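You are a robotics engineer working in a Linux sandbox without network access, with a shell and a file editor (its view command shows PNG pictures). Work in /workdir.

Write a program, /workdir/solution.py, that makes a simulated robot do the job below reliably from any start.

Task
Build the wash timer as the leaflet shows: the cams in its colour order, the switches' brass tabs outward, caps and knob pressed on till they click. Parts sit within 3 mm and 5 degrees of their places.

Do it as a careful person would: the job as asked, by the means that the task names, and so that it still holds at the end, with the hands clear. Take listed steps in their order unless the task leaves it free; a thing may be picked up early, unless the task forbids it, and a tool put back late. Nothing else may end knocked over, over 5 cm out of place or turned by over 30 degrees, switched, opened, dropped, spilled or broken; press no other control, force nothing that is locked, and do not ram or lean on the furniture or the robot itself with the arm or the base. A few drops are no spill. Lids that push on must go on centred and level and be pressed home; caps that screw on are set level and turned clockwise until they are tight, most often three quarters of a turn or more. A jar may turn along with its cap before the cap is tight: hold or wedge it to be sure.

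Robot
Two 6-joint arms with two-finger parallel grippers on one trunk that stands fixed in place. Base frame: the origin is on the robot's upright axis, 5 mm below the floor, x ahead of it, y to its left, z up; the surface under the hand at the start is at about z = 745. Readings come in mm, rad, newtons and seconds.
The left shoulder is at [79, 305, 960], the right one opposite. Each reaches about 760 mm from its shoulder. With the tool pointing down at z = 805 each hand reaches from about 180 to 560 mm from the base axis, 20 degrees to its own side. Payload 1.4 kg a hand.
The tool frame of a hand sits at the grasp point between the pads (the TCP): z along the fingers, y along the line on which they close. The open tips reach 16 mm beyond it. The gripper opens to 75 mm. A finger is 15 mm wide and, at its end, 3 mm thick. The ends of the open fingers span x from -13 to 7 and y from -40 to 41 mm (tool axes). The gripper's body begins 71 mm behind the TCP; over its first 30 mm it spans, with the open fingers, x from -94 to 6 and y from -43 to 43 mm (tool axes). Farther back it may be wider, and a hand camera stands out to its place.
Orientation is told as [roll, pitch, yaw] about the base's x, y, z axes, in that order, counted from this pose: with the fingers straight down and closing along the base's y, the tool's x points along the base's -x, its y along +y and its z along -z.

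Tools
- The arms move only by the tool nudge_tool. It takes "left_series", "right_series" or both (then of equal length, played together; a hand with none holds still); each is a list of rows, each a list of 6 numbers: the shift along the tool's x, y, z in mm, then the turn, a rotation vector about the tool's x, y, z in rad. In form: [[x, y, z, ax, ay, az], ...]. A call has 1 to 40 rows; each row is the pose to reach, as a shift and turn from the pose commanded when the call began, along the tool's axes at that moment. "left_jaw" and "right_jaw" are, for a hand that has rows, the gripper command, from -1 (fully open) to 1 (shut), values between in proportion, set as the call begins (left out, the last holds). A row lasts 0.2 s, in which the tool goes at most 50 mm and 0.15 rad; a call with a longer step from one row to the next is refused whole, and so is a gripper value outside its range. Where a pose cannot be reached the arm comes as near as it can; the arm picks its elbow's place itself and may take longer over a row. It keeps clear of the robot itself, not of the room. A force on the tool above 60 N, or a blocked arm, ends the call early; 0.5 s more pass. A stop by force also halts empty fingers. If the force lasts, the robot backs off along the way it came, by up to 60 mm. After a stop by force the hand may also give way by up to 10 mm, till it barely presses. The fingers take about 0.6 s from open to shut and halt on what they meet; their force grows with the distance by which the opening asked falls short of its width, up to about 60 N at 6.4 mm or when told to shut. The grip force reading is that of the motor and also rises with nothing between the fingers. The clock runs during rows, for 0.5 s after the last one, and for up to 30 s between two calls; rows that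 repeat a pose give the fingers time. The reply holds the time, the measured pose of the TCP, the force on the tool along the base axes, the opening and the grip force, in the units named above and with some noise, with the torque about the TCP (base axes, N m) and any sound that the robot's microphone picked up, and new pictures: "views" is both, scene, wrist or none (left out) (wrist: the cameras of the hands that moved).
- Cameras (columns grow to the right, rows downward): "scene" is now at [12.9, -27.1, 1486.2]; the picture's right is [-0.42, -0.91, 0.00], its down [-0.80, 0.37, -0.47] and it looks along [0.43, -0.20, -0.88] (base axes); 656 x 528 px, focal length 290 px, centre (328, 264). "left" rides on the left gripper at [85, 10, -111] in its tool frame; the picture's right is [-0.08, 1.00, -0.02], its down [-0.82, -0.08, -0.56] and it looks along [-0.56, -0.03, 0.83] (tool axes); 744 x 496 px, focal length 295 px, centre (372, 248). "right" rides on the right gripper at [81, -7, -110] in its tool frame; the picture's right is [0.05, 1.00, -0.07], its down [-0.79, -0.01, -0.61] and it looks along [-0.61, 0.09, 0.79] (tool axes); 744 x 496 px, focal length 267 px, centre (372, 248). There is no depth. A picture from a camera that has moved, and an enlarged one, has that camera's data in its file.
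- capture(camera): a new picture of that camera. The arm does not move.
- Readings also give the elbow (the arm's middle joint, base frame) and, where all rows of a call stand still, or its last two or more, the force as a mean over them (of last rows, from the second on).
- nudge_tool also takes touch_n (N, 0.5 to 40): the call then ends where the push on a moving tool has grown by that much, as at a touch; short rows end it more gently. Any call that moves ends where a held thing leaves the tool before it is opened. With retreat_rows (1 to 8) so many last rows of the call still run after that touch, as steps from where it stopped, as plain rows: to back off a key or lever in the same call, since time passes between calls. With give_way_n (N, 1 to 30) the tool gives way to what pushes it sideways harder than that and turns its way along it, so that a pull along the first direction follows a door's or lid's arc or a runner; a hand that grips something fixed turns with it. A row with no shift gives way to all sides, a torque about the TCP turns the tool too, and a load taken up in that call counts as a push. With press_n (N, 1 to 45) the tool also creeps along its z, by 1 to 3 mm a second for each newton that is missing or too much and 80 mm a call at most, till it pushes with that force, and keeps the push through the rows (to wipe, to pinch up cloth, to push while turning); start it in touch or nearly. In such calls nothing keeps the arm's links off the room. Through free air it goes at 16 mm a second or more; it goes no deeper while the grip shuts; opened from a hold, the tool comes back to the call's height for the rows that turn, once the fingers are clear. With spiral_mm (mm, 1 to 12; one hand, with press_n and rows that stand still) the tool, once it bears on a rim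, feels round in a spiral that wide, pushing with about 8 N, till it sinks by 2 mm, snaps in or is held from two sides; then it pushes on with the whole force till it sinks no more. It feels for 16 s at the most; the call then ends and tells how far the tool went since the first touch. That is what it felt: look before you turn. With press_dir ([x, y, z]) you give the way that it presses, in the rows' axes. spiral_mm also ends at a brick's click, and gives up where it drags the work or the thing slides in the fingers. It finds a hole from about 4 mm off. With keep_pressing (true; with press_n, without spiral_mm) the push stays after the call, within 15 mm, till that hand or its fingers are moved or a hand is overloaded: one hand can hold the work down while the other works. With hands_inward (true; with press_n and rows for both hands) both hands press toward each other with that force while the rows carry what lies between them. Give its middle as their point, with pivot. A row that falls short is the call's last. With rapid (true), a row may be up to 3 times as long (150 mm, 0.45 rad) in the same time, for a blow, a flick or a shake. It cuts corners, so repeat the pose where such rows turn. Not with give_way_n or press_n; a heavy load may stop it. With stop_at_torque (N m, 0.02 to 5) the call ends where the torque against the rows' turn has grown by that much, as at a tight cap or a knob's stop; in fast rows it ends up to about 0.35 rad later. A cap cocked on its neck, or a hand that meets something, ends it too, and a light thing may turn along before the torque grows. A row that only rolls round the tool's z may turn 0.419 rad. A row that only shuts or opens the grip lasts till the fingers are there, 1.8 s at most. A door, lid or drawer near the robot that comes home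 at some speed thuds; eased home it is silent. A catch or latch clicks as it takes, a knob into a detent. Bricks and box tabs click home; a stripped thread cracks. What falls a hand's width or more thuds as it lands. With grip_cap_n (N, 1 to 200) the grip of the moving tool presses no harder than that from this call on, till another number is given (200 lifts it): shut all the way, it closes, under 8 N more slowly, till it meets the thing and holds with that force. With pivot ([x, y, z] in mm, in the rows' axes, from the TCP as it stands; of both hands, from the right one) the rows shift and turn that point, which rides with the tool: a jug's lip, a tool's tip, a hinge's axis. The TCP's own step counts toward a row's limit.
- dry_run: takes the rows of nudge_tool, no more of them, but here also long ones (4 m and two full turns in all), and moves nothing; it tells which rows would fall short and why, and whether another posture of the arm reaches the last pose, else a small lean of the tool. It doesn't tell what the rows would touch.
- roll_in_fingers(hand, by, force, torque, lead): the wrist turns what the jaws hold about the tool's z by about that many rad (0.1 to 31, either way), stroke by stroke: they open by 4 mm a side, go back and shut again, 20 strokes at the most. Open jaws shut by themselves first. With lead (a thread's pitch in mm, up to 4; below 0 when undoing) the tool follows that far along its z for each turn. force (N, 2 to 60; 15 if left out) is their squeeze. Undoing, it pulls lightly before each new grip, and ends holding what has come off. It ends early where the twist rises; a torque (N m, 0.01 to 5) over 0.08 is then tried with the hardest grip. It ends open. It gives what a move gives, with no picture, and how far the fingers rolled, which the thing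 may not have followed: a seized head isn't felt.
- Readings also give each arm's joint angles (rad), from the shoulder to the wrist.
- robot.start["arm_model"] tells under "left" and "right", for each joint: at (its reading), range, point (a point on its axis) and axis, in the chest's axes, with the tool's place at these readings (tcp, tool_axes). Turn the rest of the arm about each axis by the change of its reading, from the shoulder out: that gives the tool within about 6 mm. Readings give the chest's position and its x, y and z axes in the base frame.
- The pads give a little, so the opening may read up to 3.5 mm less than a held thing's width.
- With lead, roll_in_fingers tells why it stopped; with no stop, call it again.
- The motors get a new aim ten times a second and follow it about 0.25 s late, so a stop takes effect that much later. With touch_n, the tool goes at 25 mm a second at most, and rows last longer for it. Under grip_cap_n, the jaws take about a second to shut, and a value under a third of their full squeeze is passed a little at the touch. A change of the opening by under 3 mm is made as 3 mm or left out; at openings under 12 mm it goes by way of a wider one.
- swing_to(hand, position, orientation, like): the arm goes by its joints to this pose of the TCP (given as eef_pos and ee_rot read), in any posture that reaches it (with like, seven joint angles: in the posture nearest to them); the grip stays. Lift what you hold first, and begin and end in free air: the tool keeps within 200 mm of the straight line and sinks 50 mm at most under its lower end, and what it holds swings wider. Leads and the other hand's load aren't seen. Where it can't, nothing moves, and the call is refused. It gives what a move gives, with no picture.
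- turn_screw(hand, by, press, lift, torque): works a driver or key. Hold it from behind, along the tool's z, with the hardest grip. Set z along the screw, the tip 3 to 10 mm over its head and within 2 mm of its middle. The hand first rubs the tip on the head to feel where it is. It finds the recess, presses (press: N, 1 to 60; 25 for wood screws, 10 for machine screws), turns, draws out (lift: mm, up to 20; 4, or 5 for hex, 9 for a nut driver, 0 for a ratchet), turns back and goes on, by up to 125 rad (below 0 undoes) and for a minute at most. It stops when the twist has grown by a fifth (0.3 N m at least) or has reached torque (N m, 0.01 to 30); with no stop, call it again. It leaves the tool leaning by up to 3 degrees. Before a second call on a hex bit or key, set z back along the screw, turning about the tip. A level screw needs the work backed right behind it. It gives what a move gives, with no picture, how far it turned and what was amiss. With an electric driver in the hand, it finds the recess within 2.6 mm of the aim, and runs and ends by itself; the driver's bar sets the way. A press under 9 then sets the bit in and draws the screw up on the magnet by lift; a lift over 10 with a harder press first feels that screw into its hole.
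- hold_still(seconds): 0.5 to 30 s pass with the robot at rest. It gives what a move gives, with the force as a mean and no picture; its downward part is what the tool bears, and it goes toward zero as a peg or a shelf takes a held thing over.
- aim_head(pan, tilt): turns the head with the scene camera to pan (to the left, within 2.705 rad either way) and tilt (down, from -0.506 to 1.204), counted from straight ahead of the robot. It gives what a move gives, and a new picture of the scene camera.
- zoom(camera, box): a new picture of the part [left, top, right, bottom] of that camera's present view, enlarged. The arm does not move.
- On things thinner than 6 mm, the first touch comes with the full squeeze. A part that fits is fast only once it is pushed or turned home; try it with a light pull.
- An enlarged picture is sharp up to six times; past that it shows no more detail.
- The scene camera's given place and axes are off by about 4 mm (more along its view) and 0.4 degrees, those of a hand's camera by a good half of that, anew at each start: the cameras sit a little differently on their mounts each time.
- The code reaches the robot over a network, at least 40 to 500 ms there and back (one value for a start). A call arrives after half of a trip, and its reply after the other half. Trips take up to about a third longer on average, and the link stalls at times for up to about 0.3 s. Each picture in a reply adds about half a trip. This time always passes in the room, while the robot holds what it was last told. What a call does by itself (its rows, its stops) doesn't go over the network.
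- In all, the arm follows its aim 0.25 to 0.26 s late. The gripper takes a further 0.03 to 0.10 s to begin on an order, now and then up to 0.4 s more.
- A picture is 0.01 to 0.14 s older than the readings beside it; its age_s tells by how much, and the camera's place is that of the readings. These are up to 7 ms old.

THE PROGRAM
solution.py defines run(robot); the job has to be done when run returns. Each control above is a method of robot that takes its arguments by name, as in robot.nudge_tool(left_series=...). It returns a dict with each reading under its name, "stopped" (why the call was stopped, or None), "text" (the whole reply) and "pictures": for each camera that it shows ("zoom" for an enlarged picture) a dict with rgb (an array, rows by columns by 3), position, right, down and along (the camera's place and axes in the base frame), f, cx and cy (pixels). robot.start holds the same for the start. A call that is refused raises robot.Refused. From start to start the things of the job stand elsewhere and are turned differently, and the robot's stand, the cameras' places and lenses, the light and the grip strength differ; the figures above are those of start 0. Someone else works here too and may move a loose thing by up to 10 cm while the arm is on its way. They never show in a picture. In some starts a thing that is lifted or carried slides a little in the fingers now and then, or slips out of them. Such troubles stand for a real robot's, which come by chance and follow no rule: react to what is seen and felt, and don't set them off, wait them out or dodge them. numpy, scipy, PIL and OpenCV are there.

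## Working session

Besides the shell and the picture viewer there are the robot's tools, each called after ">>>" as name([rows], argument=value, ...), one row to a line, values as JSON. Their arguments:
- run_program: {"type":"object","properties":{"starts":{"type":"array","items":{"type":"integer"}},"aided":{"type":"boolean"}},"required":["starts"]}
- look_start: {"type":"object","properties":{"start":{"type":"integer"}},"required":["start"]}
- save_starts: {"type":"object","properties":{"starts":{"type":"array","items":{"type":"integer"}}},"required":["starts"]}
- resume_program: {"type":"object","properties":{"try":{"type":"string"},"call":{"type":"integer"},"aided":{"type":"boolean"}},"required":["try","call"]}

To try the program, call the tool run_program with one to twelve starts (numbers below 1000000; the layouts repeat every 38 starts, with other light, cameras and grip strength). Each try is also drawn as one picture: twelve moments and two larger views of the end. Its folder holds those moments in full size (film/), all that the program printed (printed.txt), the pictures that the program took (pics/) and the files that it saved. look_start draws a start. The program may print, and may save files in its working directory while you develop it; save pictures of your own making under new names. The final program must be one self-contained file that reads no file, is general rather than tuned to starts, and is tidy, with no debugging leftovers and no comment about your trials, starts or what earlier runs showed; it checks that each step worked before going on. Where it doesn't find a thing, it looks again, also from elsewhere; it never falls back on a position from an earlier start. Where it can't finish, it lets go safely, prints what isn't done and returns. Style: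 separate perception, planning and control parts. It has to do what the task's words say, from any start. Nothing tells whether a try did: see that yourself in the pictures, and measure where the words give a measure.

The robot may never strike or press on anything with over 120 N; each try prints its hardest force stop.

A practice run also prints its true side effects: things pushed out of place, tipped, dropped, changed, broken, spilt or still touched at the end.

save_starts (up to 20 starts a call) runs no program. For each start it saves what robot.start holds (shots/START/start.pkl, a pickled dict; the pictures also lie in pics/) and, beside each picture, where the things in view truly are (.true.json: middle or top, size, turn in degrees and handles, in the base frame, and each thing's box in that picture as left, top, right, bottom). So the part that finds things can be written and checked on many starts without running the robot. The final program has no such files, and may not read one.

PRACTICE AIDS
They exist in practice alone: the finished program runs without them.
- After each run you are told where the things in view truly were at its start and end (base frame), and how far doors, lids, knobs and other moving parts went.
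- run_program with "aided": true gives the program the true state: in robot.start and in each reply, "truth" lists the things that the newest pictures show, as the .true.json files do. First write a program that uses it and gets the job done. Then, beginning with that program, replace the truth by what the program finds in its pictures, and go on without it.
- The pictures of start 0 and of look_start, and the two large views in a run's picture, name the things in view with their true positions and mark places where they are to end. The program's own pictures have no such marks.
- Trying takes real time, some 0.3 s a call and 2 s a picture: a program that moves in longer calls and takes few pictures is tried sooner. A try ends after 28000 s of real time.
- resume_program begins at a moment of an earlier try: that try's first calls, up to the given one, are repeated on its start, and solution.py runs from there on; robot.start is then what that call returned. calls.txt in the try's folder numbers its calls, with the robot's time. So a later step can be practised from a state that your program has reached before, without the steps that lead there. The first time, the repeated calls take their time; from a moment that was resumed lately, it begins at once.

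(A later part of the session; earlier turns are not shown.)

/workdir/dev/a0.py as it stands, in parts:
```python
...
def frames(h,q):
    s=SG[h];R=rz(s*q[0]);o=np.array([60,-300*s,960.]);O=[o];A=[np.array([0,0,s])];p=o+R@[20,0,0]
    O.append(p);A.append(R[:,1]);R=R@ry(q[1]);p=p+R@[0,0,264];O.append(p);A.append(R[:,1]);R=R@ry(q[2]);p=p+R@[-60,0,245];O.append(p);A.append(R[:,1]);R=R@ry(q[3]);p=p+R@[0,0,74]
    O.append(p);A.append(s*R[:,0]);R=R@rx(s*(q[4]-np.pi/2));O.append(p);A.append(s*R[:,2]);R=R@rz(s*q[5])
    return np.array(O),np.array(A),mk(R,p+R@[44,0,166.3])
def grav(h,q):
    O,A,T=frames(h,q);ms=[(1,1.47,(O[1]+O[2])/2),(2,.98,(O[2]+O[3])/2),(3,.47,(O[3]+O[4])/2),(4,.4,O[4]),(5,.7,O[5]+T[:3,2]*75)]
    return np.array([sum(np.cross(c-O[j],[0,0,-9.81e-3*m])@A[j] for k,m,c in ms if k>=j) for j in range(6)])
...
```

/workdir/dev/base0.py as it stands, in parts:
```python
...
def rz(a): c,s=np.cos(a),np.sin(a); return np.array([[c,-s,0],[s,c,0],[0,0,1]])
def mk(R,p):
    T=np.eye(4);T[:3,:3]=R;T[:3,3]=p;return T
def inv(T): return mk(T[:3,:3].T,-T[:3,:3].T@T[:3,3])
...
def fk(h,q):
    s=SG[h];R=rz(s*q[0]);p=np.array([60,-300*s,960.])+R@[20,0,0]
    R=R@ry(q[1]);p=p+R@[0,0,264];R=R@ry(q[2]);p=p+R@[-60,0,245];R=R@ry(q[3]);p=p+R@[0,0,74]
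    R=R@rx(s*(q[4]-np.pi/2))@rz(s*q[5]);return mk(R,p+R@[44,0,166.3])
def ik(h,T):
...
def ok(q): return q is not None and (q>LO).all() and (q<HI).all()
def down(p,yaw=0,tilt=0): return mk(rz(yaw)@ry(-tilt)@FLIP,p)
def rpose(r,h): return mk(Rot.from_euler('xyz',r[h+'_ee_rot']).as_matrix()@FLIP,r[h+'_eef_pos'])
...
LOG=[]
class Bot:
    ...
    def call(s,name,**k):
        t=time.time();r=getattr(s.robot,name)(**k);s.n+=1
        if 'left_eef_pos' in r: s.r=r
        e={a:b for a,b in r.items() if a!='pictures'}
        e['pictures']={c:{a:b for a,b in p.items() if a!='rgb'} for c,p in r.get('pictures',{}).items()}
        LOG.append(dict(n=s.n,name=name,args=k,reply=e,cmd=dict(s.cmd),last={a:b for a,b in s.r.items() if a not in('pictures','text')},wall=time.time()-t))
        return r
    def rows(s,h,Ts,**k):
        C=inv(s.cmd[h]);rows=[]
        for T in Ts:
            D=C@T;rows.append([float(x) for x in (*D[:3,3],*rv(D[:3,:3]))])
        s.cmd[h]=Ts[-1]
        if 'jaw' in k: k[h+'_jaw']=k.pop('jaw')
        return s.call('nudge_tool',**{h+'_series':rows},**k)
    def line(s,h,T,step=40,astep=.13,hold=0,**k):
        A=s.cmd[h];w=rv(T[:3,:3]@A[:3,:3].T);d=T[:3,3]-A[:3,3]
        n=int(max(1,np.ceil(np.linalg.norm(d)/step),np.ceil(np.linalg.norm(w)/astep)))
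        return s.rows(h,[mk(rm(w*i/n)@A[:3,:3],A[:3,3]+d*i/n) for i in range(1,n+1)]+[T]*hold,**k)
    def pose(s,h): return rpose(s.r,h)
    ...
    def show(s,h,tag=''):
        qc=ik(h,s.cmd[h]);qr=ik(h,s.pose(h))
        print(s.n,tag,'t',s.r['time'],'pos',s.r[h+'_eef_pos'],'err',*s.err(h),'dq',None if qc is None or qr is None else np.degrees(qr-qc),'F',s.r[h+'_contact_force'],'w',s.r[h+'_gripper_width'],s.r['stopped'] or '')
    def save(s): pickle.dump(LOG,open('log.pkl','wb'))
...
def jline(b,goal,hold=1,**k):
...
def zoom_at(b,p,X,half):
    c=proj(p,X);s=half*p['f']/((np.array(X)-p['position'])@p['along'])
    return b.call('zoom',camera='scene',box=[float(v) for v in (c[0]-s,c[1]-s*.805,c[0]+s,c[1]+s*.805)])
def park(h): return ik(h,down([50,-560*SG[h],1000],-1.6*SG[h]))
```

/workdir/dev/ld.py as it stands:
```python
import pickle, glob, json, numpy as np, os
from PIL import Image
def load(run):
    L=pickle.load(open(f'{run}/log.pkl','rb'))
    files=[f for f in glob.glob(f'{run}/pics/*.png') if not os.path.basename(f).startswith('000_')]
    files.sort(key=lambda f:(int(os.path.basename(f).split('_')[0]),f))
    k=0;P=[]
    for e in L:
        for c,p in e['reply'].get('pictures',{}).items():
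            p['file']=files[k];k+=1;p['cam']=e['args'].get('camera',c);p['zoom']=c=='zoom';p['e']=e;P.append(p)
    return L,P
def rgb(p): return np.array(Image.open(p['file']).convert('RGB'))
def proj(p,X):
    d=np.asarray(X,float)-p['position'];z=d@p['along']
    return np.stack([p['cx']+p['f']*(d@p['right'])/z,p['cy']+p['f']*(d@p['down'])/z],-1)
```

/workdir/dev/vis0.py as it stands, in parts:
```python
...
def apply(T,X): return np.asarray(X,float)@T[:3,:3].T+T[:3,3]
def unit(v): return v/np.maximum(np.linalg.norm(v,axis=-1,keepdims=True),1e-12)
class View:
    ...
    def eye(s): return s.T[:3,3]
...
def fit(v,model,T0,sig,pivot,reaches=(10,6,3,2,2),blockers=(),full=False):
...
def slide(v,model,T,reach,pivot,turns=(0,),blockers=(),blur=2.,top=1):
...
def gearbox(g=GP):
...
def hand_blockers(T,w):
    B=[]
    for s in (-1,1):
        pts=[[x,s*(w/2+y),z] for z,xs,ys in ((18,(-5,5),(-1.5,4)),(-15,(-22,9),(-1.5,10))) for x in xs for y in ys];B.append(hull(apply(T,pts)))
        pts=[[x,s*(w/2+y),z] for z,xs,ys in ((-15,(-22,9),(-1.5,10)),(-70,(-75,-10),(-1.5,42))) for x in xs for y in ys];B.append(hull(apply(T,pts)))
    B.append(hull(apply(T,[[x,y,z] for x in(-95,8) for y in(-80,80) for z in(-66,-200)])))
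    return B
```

View /workdir/tmp/m.png

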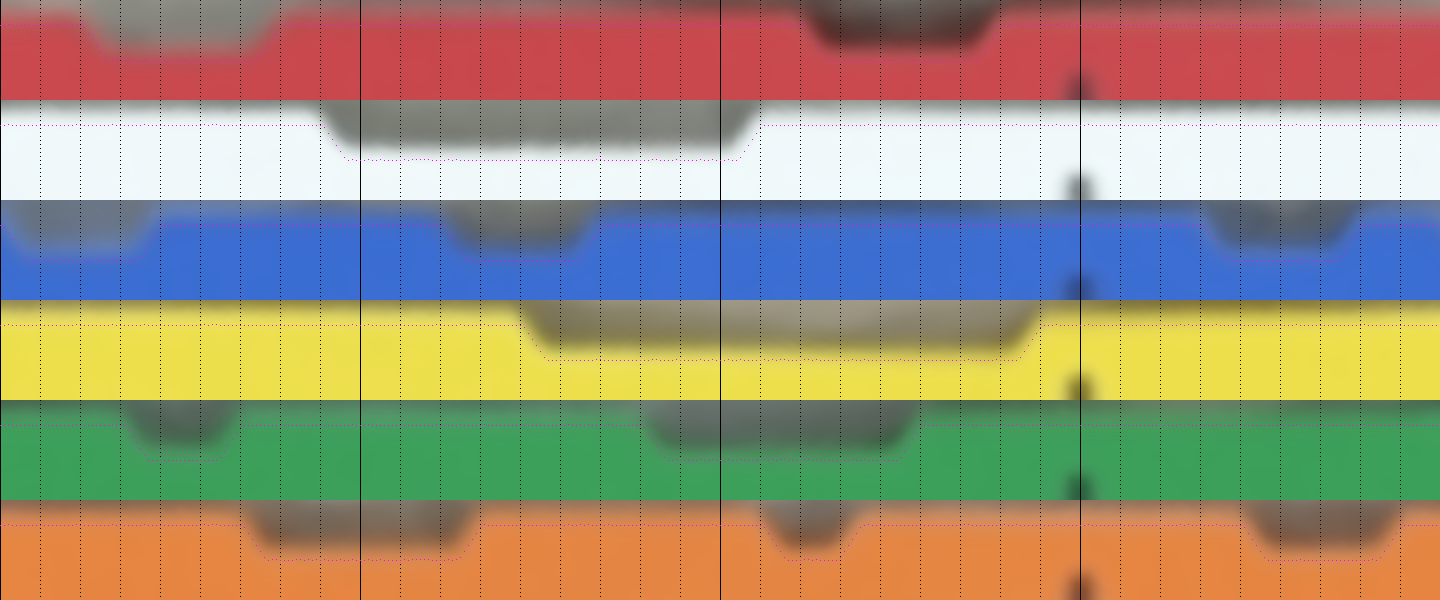

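```bash
cd /workdir
cat > dev/k1.py <<'EOF'
import sys; sys.path.insert(0,'dev')
from ld import *; from a0 import *
def jac(h,q):
    O,A,T=frames(h,q);return np.vstack([np.cross(A,T[:3,3]-O).T/1000,A.T])
if __name__=='__main__':
 for run,h in (('003_start0','right'),('005_start2','left'),('005_start2','right'),('005_start9','left'),('005_start10','right')):
    L,P=load('runs/'+run);X=[];Y=[];Gv=[]
    for e in L:
        if e['name']!='nudge_tool' or h+'_series' not in e['args']: continue
        r=e['reply'];q=ik(h,rpose(r,h));c=ik(h,e['cmd'][h])
        X.append(q-c);Y.append(jac(h,q).T@np.r_[r[h+'_contact_force'],r[h+'_wrist_torque']]);Gv.append(grav(h,q))
    X=np.array(X);Y=np.array(Y);Gv=np.array(Gv)
    fits=[np.polyfit(X[:,j],Y[:,j],1) for j in range(6)]
    print(run,h,'K',np.array(fits)[:,0],'off',np.array(fits)[:,1],'res',np.array([np.std(Y[:,j]-np.polyval(fits[j],X[:,j])) for j in range(6)]))
    print('   band',np.degrees(np.percentile(X,15,axis=0)),np.degrees(np.percentile(X,85,axis=0)),'grav',Gv.mean(0))
EOF
python3 dev/k1.py
```

```text
003_start0 right K [ 36.15 -39.21 116.91 -92.03  -1.4    4.28] off [ 0.02  0.25 -0.85 -0.36 -0.03 -0.01] res [0.23 0.76 0.76 0.84 0.12 0.1 ]
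   band [-0.17 -1.2  -0.55 -0.91 -0.6  -0.72] [ 0.04  0.47  1.58  0.38 -0.5   0.18] grav [ 0.   10.01  5.09  0.    0.    0.  ]
005_start2 left K [ 50.67 -36.86 166.45 -94.61  -1.38   9.84] off [-0.04  0.42  0.18  0.65  0.02  0.01] res [0.28 0.89 1.19 1.99 0.12 0.26]
   band [-0.39 -1.28 -0.78 -0.57 -0.69 -0.76] [0.42 1.55 1.03 0.71 0.69 0.81] grav [ 0.    9.77  5.08  0.17  0.01 -0.  ]
005_start2 right K [ 50.39 -34.95 132.84 -91.71   7.58   9.66] off [-0.05  0.63 -0.56 -0.05 -0.05  0.04] res [0.32 0.56 1.07 1.7  0.2  0.29]
   band [-0.42 -1.31 -0.97 -0.94 -0.82 -0.9 ] [0.51 1.72 1.49 0.83 0.33 0.98] grav [ 0.    8.68  5.   -0.01  0.   -0.  ]
005_start9 left K [ 50.68 -37.8  140.37 -78.87  -2.58  10.65] off [-0.01  0.35 -0.51 -0.03  0.    0.03] res [0.27 0.64 1.17 2.01 0.13 0.21]
   band [-0.37 -1.56 -0.58 -0.85 -0.83 -0.8 ] [0.38 1.7  1.36 0.65 0.72 0.83] grav [ 0.    9.87  5.13  0.16  0.01 -0.  ]
005_start10 right K [ 29.44 -32.27 135.87 -88.62   3.26   5.05] off [ 0.07  0.54  0.06 -0.31  0.01 -0.07] res [0.35 0.53 1.17 1.68 0.13 0.28]
   band [-0.47 -1.08 -0.87 -0.59 -0.7  -0.92] [0.39 1.75 0.97 0.64 0.71 1.06] grav [ 0.    9.05  5.03  0.02 -0.02  0.  ]
```

```bash
cd /workdir && cat > dev/k2.py <<'EOF'
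import sys; sys.path.insert(0,'dev')
from ld import *; from a0 import *; from k1 import jac
for run,h in (('003_start0','right'),('005_start2','left'),('005_start2','right'),('005_start9','left'),('005_start10','right')):
    L,P=load('runs/'+run);A=[];Y=[]
    for e in L:
        if e['name']!='nudge_tool' or h+'_series' not in e['args']: continue
        r=e['reply'];q=ik(h,rpose(r,h));c=ik(h,e['cmd'][h])
        if q[2]<.9: continue
        A.append(np.linalg.inv(jac(h,q).T)*(q-c));Y.append(np.r_[r[h+'_contact_force'],r[h+'_wrist_torque']])
    A=np.array(A);Y=np.array(Y)
    K=np.linalg.lstsq(A[:,:3].reshape(-1,6),Y[:,:3].ravel(),rcond=None)[0]
    print(run,h,K,(A@K-Y).std(0),Y.std(0),[np.round(np.polyfit((A@K)[:,j],Y[:,j],1)[0],2) for j in (3,4,5)])
EOF
python3 dev/k2.py
```

```text
003_start0 right [52.01 53.96 21.57 11.26 63.16  1.12] [1.93 0.68 0.98 0.35 1.3  0.1 ] [6.07 1.31 2.13 0.03 0.05 0.05] [np.float64(0.05), np.float64(0.03), np.float64(0.14)]
005_start2 left [38.98 46.   31.96  6.22 20.91  4.48] [1.9  1.46 1.03 1.26 1.6  0.24] [7.06 4.93 2.15 0.04 0.07 0.07] [np.float64(0.02), np.float64(0.03), np.float64(0.08)]
005_start2 right [ 48.64  49.29  32.92   8.92 129.34   5.45] [1.36 0.91 0.6  1.2  1.75 0.22] [7.28 3.68 1.95 0.06 0.08 0.08] [np.float64(0.04), np.float64(0.02), np.float64(0.12)]
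005_start9 left [38.82 55.31 16.02  8.01  5.38 10.6 ] [1.48 1.09 0.81 1.11 1.33 0.15] [5.29 4.75 1.82 0.05 0.07 0.08] [np.float64(0.01), np.float64(0.0), np.float64(0.25)]
005_start10 right [34.18 42.87 31.66 10.77 25.77  3.72] [1.97 1.08 0.9  0.9  1.45 0.23] [6.52 3.78 1.73 0.06 0.08 0.09] [np.float64(0.04), np.float64(0.02), np.float64(0.11)]
```

```bash
cd /workdir && cat > dev/k2.py <<'EOF'
import sys; sys.path.insert(0,'dev')
from ld import *; from a0 import *; from k1 import jac
for run,h in (('003_start0','right'),('005_start2','left'),('005_start2','right'),('005_start9','left'),('005_start10','right')):
    L,P=load('runs/'+run);A=[];Y=[];X=[]
    for e in L:
        if e['name']!='nudge_tool' or h+'_series' not in e['args']: continue
        r=e['reply'];q=ik(h,rpose(r,h));c=ik(h,e['cmd'][h])
        A.append(jac(h,q));X.append(q-c);Y.append(np.r_[r[h+'_contact_force'],r[h+'_wrist_torque']])
    A=np.array(A);Y=np.array(Y);X=np.array(X)
    def res(x):
        H=A@A.transpose(0,2,1)+np.diag([x[6]**2]*3+[x[7]**2]*3)
        W=np.linalg.solve(H,A@(X*x[:6])[...,None])[...,0];return ((W-Y)/([.5]*3+[.015]*3)).ravel()
    r=least_squares(res,[80,80,80,10,10,10,.05,1]);print(run,h,np.round(r.x,3).tolist(),r.fun.reshape(-1,6).std(0))
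EOF
python3 dev/k2.py
```

```text
003_start0 right [36.957, 30.294, 179.249, -9.717, 48.782, 54.361, 0.157, 2.966] [5.96 1.64 2.52 1.69 2.87 1.64]
005_start2 left [98.047, 49.977, 362.97, 39.157, 100.771, 112.197, 0.148, 4.558] [5.44 6.35 3.99 2.54 3.07 2.05]
005_start2 right [55.991, 27.804, 211.588, -4.665, 83.158, 87.057, 0.055, 4.296] [7.71 3.52 3.21 2.97 4.28 1.95]
005_start9 left [112.576, 38.362, 276.677, 21.652, 107.232, 167.92, 0.112, 5.102] [6.67 6.25 3.95 2.68 3.92 1.46]
005_start10 right [49.631, 29.356, 228.029, -9.615, 92.72, 114.669, 0.043, 4.993] [7.19 4.9  3.53 2.71 4.88 2.7 ]
```

```bash
cd /workdir
python3 - <<'EOF'
s=open('/workdir/dev/vis0.py').read()
a=s.index('GP=dict');b=s.index('\n',a)
s=s[:a]+"GP=dict(H=38,bx=103.8,by=49.,px=88,pr=3.92,ph=115.3,sr=4.92,sf=2.97,sh=124.1,qx=46,qy=13,qr=2.4,qh=96.6,kx0=34.2,kx1=57.7,ky=21.7,kh=45.5,dx=-51.6,dy=25.9,dr=17,dh=49,cx=95.7,cy=39.9,cr=2.6,ch=38,lx=75.2,ly0=-45.8,ly1=-30.2,lz=38,q0=-39.05,qp=17.28,qw=7.33,qy0=-44,qy1=-32)"+s[b:]
open('/workdir/dev/vis0.py','w').write(s)
EOF
cat > dev/e4.py <<'EOF'
def see(b,h,G,M,w=75):
    p=b.call('capture',camera=h)['pictures'][h];v=View(p);Tr=b.pose(h);B=hand_blockers(Tr,w);pv=apply(G,[0,0,40])
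    res=[fit(v,M,T,[20]*3+[.1]*3,pv,blockers=B,reaches=(12,10,8,6,4,3,2,2)) for T in slide(v,M,G,36*v.f/267,pv,(-.06,0,.06),B,top=3,blur=2*v.f/267)]
    T,sc=max(res,key=lambda r:r[1]);return G@inv(T)@Tr,sc
def goto(b,h,T,n=3):
    jline(b,{h:ik(h,T)},hold=1)
    for i in range(n):
        c=ik(h,b.cmd[h])+ik(h,T)-ik(h,b.pose(h));b.rows(h,[fk(h,c)]*2)
def run(robot):
    b=Bot(robot);h='right';M=gearbox()
    try:
        g=[t for t in robot.start['truth'] if 'gear' in t['name']][0];gc=np.array(g['centre']);z0=g['foot_top_z'][0];gy=np.radians(g['yaw'])
        G=mk(rz(gy),[*gc[:2],z0])
        jline(b,{'left':park('left')})
        q=ik(h,down([gc[0]+20,gc[1],z0+175],0.3));jline(b,{h:q},hold=3)
        for j,A in enumerate([1.2,2.6,2.6,2.,1.6,1.6]):
            for k in [*range(1,9),*range(7,-9,-1),*range(-7,1)]:
                c=q.copy();c[j]+=np.radians(A*k/8);b.rows(h,[fk(h,c)]*(1 if j<3 else 3));b.call('capture',camera=h);LOG[-1]['sweep']=j
        p=robot.start['pictures']['scene']
        X=np.array([520,-300,1080.]);y=unit(p['position']-X);z=unit(np.array([1,0,0])-y[0]*y);T=mk(np.stack([np.cross(y,z),y,z],1),X)
        if not ok(ik(h,T)): T=T@mk(rz(np.pi),[0,0,0])
        jline(b,{h:ik(h,down([400,-300,1000],0))});jline(b,{h:ik(h,T)},hold=4,right_jaw=1);zoom_at(b,p,apply(T,[0,0,-70]),170);LOG[-1]['side']=1
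        jline(b,{h:ik(h,down([400,-300,1000],0))},right_jaw=0)
        r=b.call('swing_to',hand=h,position=[400,-290,1000],orientation=[0,0,0]);b.cmd[h]=down([400,-290,1000],0);b.show(h,'swing')
        b.rows(h,[b.cmd[h]]*3);b.show(h,'hold')
        for s_ in (1,-1,1): jline(b,{h:ik(h,down([400,-290,1000],0))+.05*s_},hold=3);b.show(h,'pm')
        yaw=(gy+np.pi/2)%np.pi-np.pi/2
        W=down([gc[0],gc[1],z0+160],yaw);C=np.eye(4)
        for i in range(2):
            goto(b,h,C@W);Tt,sc=see(b,h,G,M,38);C=b.pose(h)@inv(Tt);print(sc,Tt[:3,3]-W[:3,3])
        W[2,3]=z0+112;goto(b,h,C@W);b.rows(h,[b.cmd[h]]*5,jaw=1);b.show(h,'grip');b.call('capture',camera=h)
        for i in range(5):
            T=b.cmd[h].copy();T[2,3]+=8;b.line(h,T,step=3);b.show(h,'lift');print([t for t in b.call('capture',camera='scene')['truth'] if 'gear' in t['name']])
        zoom_at(b,p,gc,200)
        T=b.cmd[h].copy();T[:3,:3]=rz(.6)@T[:3,:3];T[:2,3]+=unit(gc[:2])*60;b.line(h,T,step=6,astep=.05);b.show(h,'carry');print([t for t in b.call('capture',camera='scene')['truth'] if 'gear' in t['name']])
        T=b.cmd[h].copy();T[2,3]-=42;b.line(h,T,step=4);b.rows(h,[b.cmd[h]]*5,jaw=0);T=b.cmd[h].copy();T[2,3]+=80;b.line(h,T,step=10)
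    finally: b.save()
EOF
cat dev/base0.py dev/vis0.py dev/e4.py > solution.py
```

```text
(no output)
```

>>> run_program(starts=[1,9], aided=true)

```text
start 1: the program ran to its end; ended at 295 s after 429 calls; force stops 0; side effects: none; picture: runs/006_start1/film.png
truly, at the start (base frame, mm): timer gearbox middle [401.0, -236.0, 808.0], turned -12.0 degrees; ratchet wheel middle [439.0, -83.0, 754.0], turned -43.0 degrees; red cam middle [445.0, -4.0, 754.0], turned 62.0 degrees; switch block middle [189.0, -617.0, 750.0], turned -22.0 degrees; white cam middle [361.0, -70.0, 754.0], turned -151.0 degrees; switch block middle [305.0, -602.0, 754.0], turned -42.0 degrees; blue cam middle [290.0, 9.0, 750.0], turned 15.0 degrees; switch block middle [309.0, -504.0, 754.0], turned -74.0 degrees; yellow cam middle [567.0, -19.0, 754.0], turned -115.0 degrees; switch block middle [362.0, -545.0, 754.0], turned 33.0 degrees; green cam middle [451.0, 175.0, 750.0], turned -74.0 degrees; switch block middle [204.0, -488.0, 750.0], turned 147.0 degrees; orange cam middle [507.0, 17.0, 754.0], turned 131.0 degrees; switch block middle [376.0, -610.0, 754.0], turned -56.0 degrees; pillar middle [439.0, -485.0, 779.0], turned 171.0 degrees; pillar middle [358.0, -478.0, 779.0], turned -83.0 degrees
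truly, at the end (base frame, mm): timer gearbox middle [442.0, -265.0, 808.0], turned 21.0 degrees; ratchet wheel middle [439.0, -83.0, 754.0], turned -43.0 degrees; red cam middle [445.0, -4.0, 754.0], turned 62.0 degrees; switch block middle [189.0, -617.0, 750.0], turned -22.0 degrees; white cam middle [361.0, -70.0, 754.0], turned -151.0 degrees; switch block middle [305.0, -602.0, 754.0], turned -42.0 degrees; blue cam middle [290.0, 9.0, 750.0], turned 15.0 degrees; yellow cam middle [567.0, -19.0, 754.0], turned -115.0 degrees; green cam middle [451.0, 175.0, 750.0], turned -74.0 degrees; orange cam middle [507.0, 17.0, 754.0], turned 131.0 degrees; switch block middle [376.0, -610.0, 754.0], turned -56.0 degrees; pillar middle [439.0, -485.0, 779.0], turned 171.0 degrees; bridge plate middle [478.0, -603.0, 754.0], turned 83.0 degrees; programme dial middle [543.0, 151.0, 750.0], turned -3.0 degrees; timer knob middle [386.0, -668.0, 759.0], turned 28.0 degrees; cam tray middle [463.0, 2.0, 753.0], turned -99.0 degrees
0.2] err [14.94 -0.12  2.01] [ 1.11 -5.26  0.1 ] dq [-0.46 -1.6   0.48 -4.22 -0.66 -0.64] F [-0.7, -2.1, 2.1] w 38.0 
396 pm t 258.9 pos [415.5, -301.3, 1015.4] err [ -3.56   0.05 -10.96] [-0.64  3.16 -0.38] dq [0.29 1.81 0.14 1.18 0.78 0.58] F [0.0, 0.6, -3.5] w 38.0 
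397 pm t 260.5 pos [400.1, -284.1, 987.8] err [21.04 -3.42  9.61] [ 2.22 -7.14  0.43] dq [-1.37 -1.93 -1.21 -4.2  -1.6  -1.95] F [-0.5, -1.5, 1.7] w 38.0 
0.9114093959731543 [-4.32 -5.76 -3.66]
0.9444319964149674 [-1.73  1.26 -1.79]
412 grip t 277.6 pos [408.4, -232.9, 859.6] err [15.29  1.76 15.97] [ 0.75 -4.13 -0.08] dq [-0.14 -2.02 -1.38 -0.79 -0.14 -0.06] F [-2.1, 0.2, 3.0] w 7.7 
414 lift t 279.0 pos [407.3, -233.2, 860.2] err [14.19  1.46  8.57] [ 0.79 -3.96 -0.19] dq [-0.2  -1.46 -0.4  -2.18 -0.2   0.  ] F [-5.1, 0.1, -0.1] w 7.7 
[{'name': 'timer gearbox', 'centre': [401.0, -236.0, 808.0], 'size': [210.0, 100.0, 124.0], 'yaw': -12.0, 'tilt': 0, 'foot_top_z': [746.0, 870.0]}]
416 lift t 280.3 pos [407.2, -233.4, 860.7] err [14.09  1.26  1.07] [ 0.79 -3.96 -0.19] dq [-0.23 -0.86  0.52 -3.69 -0.2  -0.03] F [-8.8, -0.1, -4.5] w 7.7 
[{'name': 'timer gearbox', 'centre': [401.0, -236.0, 808.0], 'size': [210.0, 100.0, 124.0], 'yaw': -12.0, 'tilt': 0, 'foot_top_z': [746.0, 870.0]}]
418 lift t 281.7 pos [407.1, -233.3, 861.3] err [13.99  1.36 -6.33] [ 0.8  -3.91 -0.2 ] dq [-0.22 -0.26  1.4  -5.13 -0.23 -0.02] F [-8.8, -0.5, -7.4] w 7.7 
[{'name': 'timer gearbox', 'centre': [401.0, -236.0, 808.0], 'size': [210.0, 100.0, 124.0], 'yaw': -12.0, 'tilt': 0, 'foot_top_z': [746.0, 870.0]}]
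420 lift t 283.1 pos [407.0, -233.2, 861.9] err [ 13.89   1.46 -13.73] [ 0.76 -3.66 -0.09] dq [-0.19  0.49  2.08 -6.3  -0.22 -0.09] F [-9.2, -0.1, -11.9] w 7.7 
[{'name': 'timer gearbox', 'centre': [401.0, -235.0, 808.0], 'size': [210.0, 100.0, 124.0], 'yaw': -12.0, 'tilt': 0, 'foot_top_z': [746.0, 870.0]}]
422 lift t 284.4 pos [406.9, -233.3, 862.6] err [ 13.79   1.36 -21.03] [ 0.76 -3.42 -0.21] dq [-0.23  1.14  2.87 -7.5  -0.25 -0.01] F [-7.1, -0.1, -14.7] w 7.7 
[{'name': 'timer gearbox', 'centre': [401.0, -236.0, 808.0], 'size': [210.0, 100.0, 124.0], 'yaw': -12.0, 'tilt': 0, 'foot_top_z': [746.0, 870.0]}]
425 carry t 287.9 pos [446.6, -261.9, 862.7] err [  1.78   3.19 -20.93] [ 0.82 -0.58 -1.91] dq [-0.08  0.97  3.12 -4.77 -0.72  1.85] F [-14.0, -1.0, -15.0] w 7.8 
[{'name': 'timer gearbox', 'centre': [442.0, -266.0, 809.0], 'size': [210.0, 100.0, 124.0], 'yaw': 20.0, 'tilt': 1, 'foot_top_z': [746.0, 872.0]}]

start 9: the program ran to its end; ended at 282 s after 429 calls; force stops 0; side effects: none; picture: runs/006_start9/film.png
truly, at the start (base frame, mm): timer gearbox middle [426.0, -125.0, 807.0], turned 165.0 degrees; ratchet wheel middle [470.0, 215.0, 753.0], turned 16.0 degrees; red cam middle [495.0, 323.0, 749.0], turned -12.0 degrees; switch block middle [361.0, -376.0, 749.0], turned 63.0 degrees; white cam middle [312.0, 293.0, 749.0], turned 74.0 degrees; switch block middle [452.0, -384.0, 753.0], turned -174.0 degrees; blue cam middle [525.0, 153.0, 753.0], turned -160.0 degrees; switch block middle [365.0, -446.0, 749.0], turned 105.0 degrees; yellow cam middle [446.0, 146.0, 753.0], turned -26.0 degrees; switch block middle [542.0, -378.0, 753.0], turned -158.0 degrees; green cam middle [302.0, 132.0, 749.0], turned -33.0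 degrees; switch block middle [543.0, -436.0, 753.0], turned 179.0 degrees; orange cam middle [394.0, 38.0, 753.0], turned -54.0 degrees; switch block middle [548.0, -497.0, 753.0], turned -133.0 degrees; pillar middle [548.0, -293.0, 778.0], turned -11.0 degrees; pillar middle [517.0, -311.0, 778.0], turned 26.0 degrees
truly, at the end (base frame, mm): timer gearbox middle [483.0, -130.0, 807.0], turned -160.0 degrees; ratchet wheel middle [470.0, 215.0, 753.0], turned 16.0 degrees; red cam middle [495.0, 323.0, 749.0], turned -12.0 degrees; white cam middle [312.0, 293.0, 749.0], turned 74.0 degrees; blue cam middle [525.0, 153.0, 753.0], turned -160.0 degrees; switch block middle [365.0, -446.0, 749.0], turned 105.0 degrees; yellow cam middle [446.0, 146.0, 753.0], turned -26.0 degrees; switch block middle [542.0, -378.0, 753.0], turned -158.0 degrees; green cam middle [302.0, 132.0, 749.0], turned -33.0 degrees; switch block middle [543.0, -436.0, 753.0], turned 179.0 degrees; orange cam middle [394.0, 38.0, 753.0], turned -54.0 degrees; switch block middle [548.0, -497.0, 753.0], turned -133.0 degrees; pillar middle [548.0, -293.0, 778.0], turned -11.0 degrees; pillar middle [517.0, -311.0, 778.0], turned 26.0 degrees; bridge plate middle [661.0, -397.0, 753.0], turned 98.0 degrees; programme dial middle [498.0, 54.0, 753.0], turned -162.0 degrees
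[ 3.34 -0.02  4.81] [ 1.05 -2.68  0.2 ] dq [-0.36 -1.85  0.84 -1.77 -0.77 -0.66] F [-1.3, -0.8, 1.3] w 38.1 
396 pm t 246.0 pos [414.3, -300.3, 1014.9] err [ -4.76   1.05 -11.46] [-0.64  2.88 -0.38] dq [0.43 1.13 1.21 0.49 0.79 0.72] F [-0.3, 1.1, -3.7] w 38.1 
397 pm t 248.2 pos [382.3, -281.4, 983.4] err [ 3.24 -0.72  5.21] [ 1.22 -2.73  0.18] dq [-0.53 -1.95  0.88 -1.78 -0.92 -0.83] F [0.2, -0.5, 2.0] w 38.1 
0.9127450980392157 [ 6.35 -8.01  0.55]
0.9168129938542582 [-0.48 -0.24 -2.55]
412 grip t 265.2 pos [422.7, -116.5, 854.1] err [ 1.77 -2.32  5.63] [-0.38 -1.16 -0.24] dq [-0.08 -1.17  0.47 -0.22  0.8   0.15] F [-4.7, -2.8, 1.9] w 7.7 
414 lift t 266.4 pos [422.1, -117.2, 854.8] err [ 1.17 -3.02 -1.67] [-0.44 -0.96 -0.24] dq [-0.15 -0.7   1.4  -1.42  0.78  0.09] F [-8.6, -4.8, -2.2] w 7.7 
[{'name': 'timer gearbox', 'centre': [426.0, -123.0, 807.0], 'size': [210.0, 100.0, 124.0], 'yaw': 165.0, 'tilt': 0, 'foot_top_z': [745.0, 870.0]}]
416 lift t 267.7 pos [421.9, -116.8, 855.4] err [ 0.97 -2.62 -9.07] [-0.43 -0.73 -0.24] dq [-0.12 -0.06  2.08 -2.52  0.68  0.11] F [-11.2, -5.1, -6.3] w 7.7 
[{'name': 'timer gearbox', 'centre': [427.0, -122.0, 808.0], 'size': [210.0, 100.0, 124.0], 'yaw': 165.0, 'tilt': 1, 'foot_top_z': [745.0, 870.0]}]
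418 lift t 269.0 pos [422.3, -116.5, 856.4] err [  1.37  -2.32 -16.07] [-0.61 -0.5  -0.24] dq [-0.08  0.68  2.47 -3.38  0.75  0.16] F [-9.5, -5.2, -8.8] w 7.7 
[{'name': 'timer gearbox', 'centre': [427.0, -122.0, 808.0], 'size': [210.0, 100.0, 124.0], 'yaw': 165.0, 'tilt': 1, 'foot_top_z': [745.0, 871.0]}]
420 lift t 270.2 pos [418.9, -118.0, 859.1] err [ -2.03  -3.82 -21.37] [-0.91  0.54 -0.18] dq [-0.13  1.12  3.12 -3.38  0.63  0.05] F [-11.1, -4.6, -9.9] w 7.7 
[{'name': 'timer gearbox', 'centre': [422.0, -124.0, 811.0], 'size': [210.0, 100.0, 124.0], 'yaw': 165.0, 'tilt': 2, 'foot_top_z': [745.0, 876.0]}]
422 lift t 271.5 pos [419.8, -118.1, 865.8] err [ -1.13  -3.92 -22.67] [-0.99  0.68 -0.18] dq [-0.18  1.41  2.93 -3.32  0.65 -0.  ] F [-11.0, -4.7, -11.8] w 7.7 
[{'name': 'timer gearbox', 'centre': [423.0, -124.0, 817.0], 'size': [210.0, 100.0, 124.0], 'yaw': 165.0, 'tilt': 2, 'foot_top_z': [752.0, 883.0]}]
425 carry t 274.8 pos [481.6, -126.5, 867.3] err [  3.1    4.57 -21.17] [-0.73 -0.5  -0.7 ] dq [ 0.58  0.91  3.06 -4.17  0.86  1.29] F [-17.4, -6.7, -11.9] w 7.7 
[{'name': 'timer gearbox', 'centre': [483.0, -129.0, 819.0], 'size': [210.0, 100.0, 124.0], 'yaw': -160.0, 'tilt': 1, 'foot_top_z': [754.0, 883.0]}]
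```

```bash
cd /workdir && ls dev runs && wc -l dev/*.py
```

```text
dev:
a0.py
base0.py
e1.py
e2.py
e3.py
e4.py
g0.py
g1.py
g2.py
k0.py
k1.py
k2.py
ld.py
mont.py
ov.py
p0.py
p1.py
p2.py
vis0.py

runs:
002_start0
003_start0
004_start1
004_start2
004_start3
004_start4
004_start5
004_start8
005_start10
005_start2
005_start9
006_start1
006_start9
   31 dev/a0.py
   94 dev/base0.py
   20 dev/e1.py
   30 dev/e2.py
   43 dev/e3.py
   37 dev/e4.py
   16 dev/g0.py
   13 dev/g1.py
   31 dev/g2.py
   29 dev/k0.py
   15 dev/k1.py
   13 dev/k2.py
   15 dev/ld.py
   15 dev/mont.py
   15 dev/ov.py
   34 dev/p0.py
   36 dev/p1.py
   26 dev/p2.py
  138 dev/vis0.py
  651 total
```

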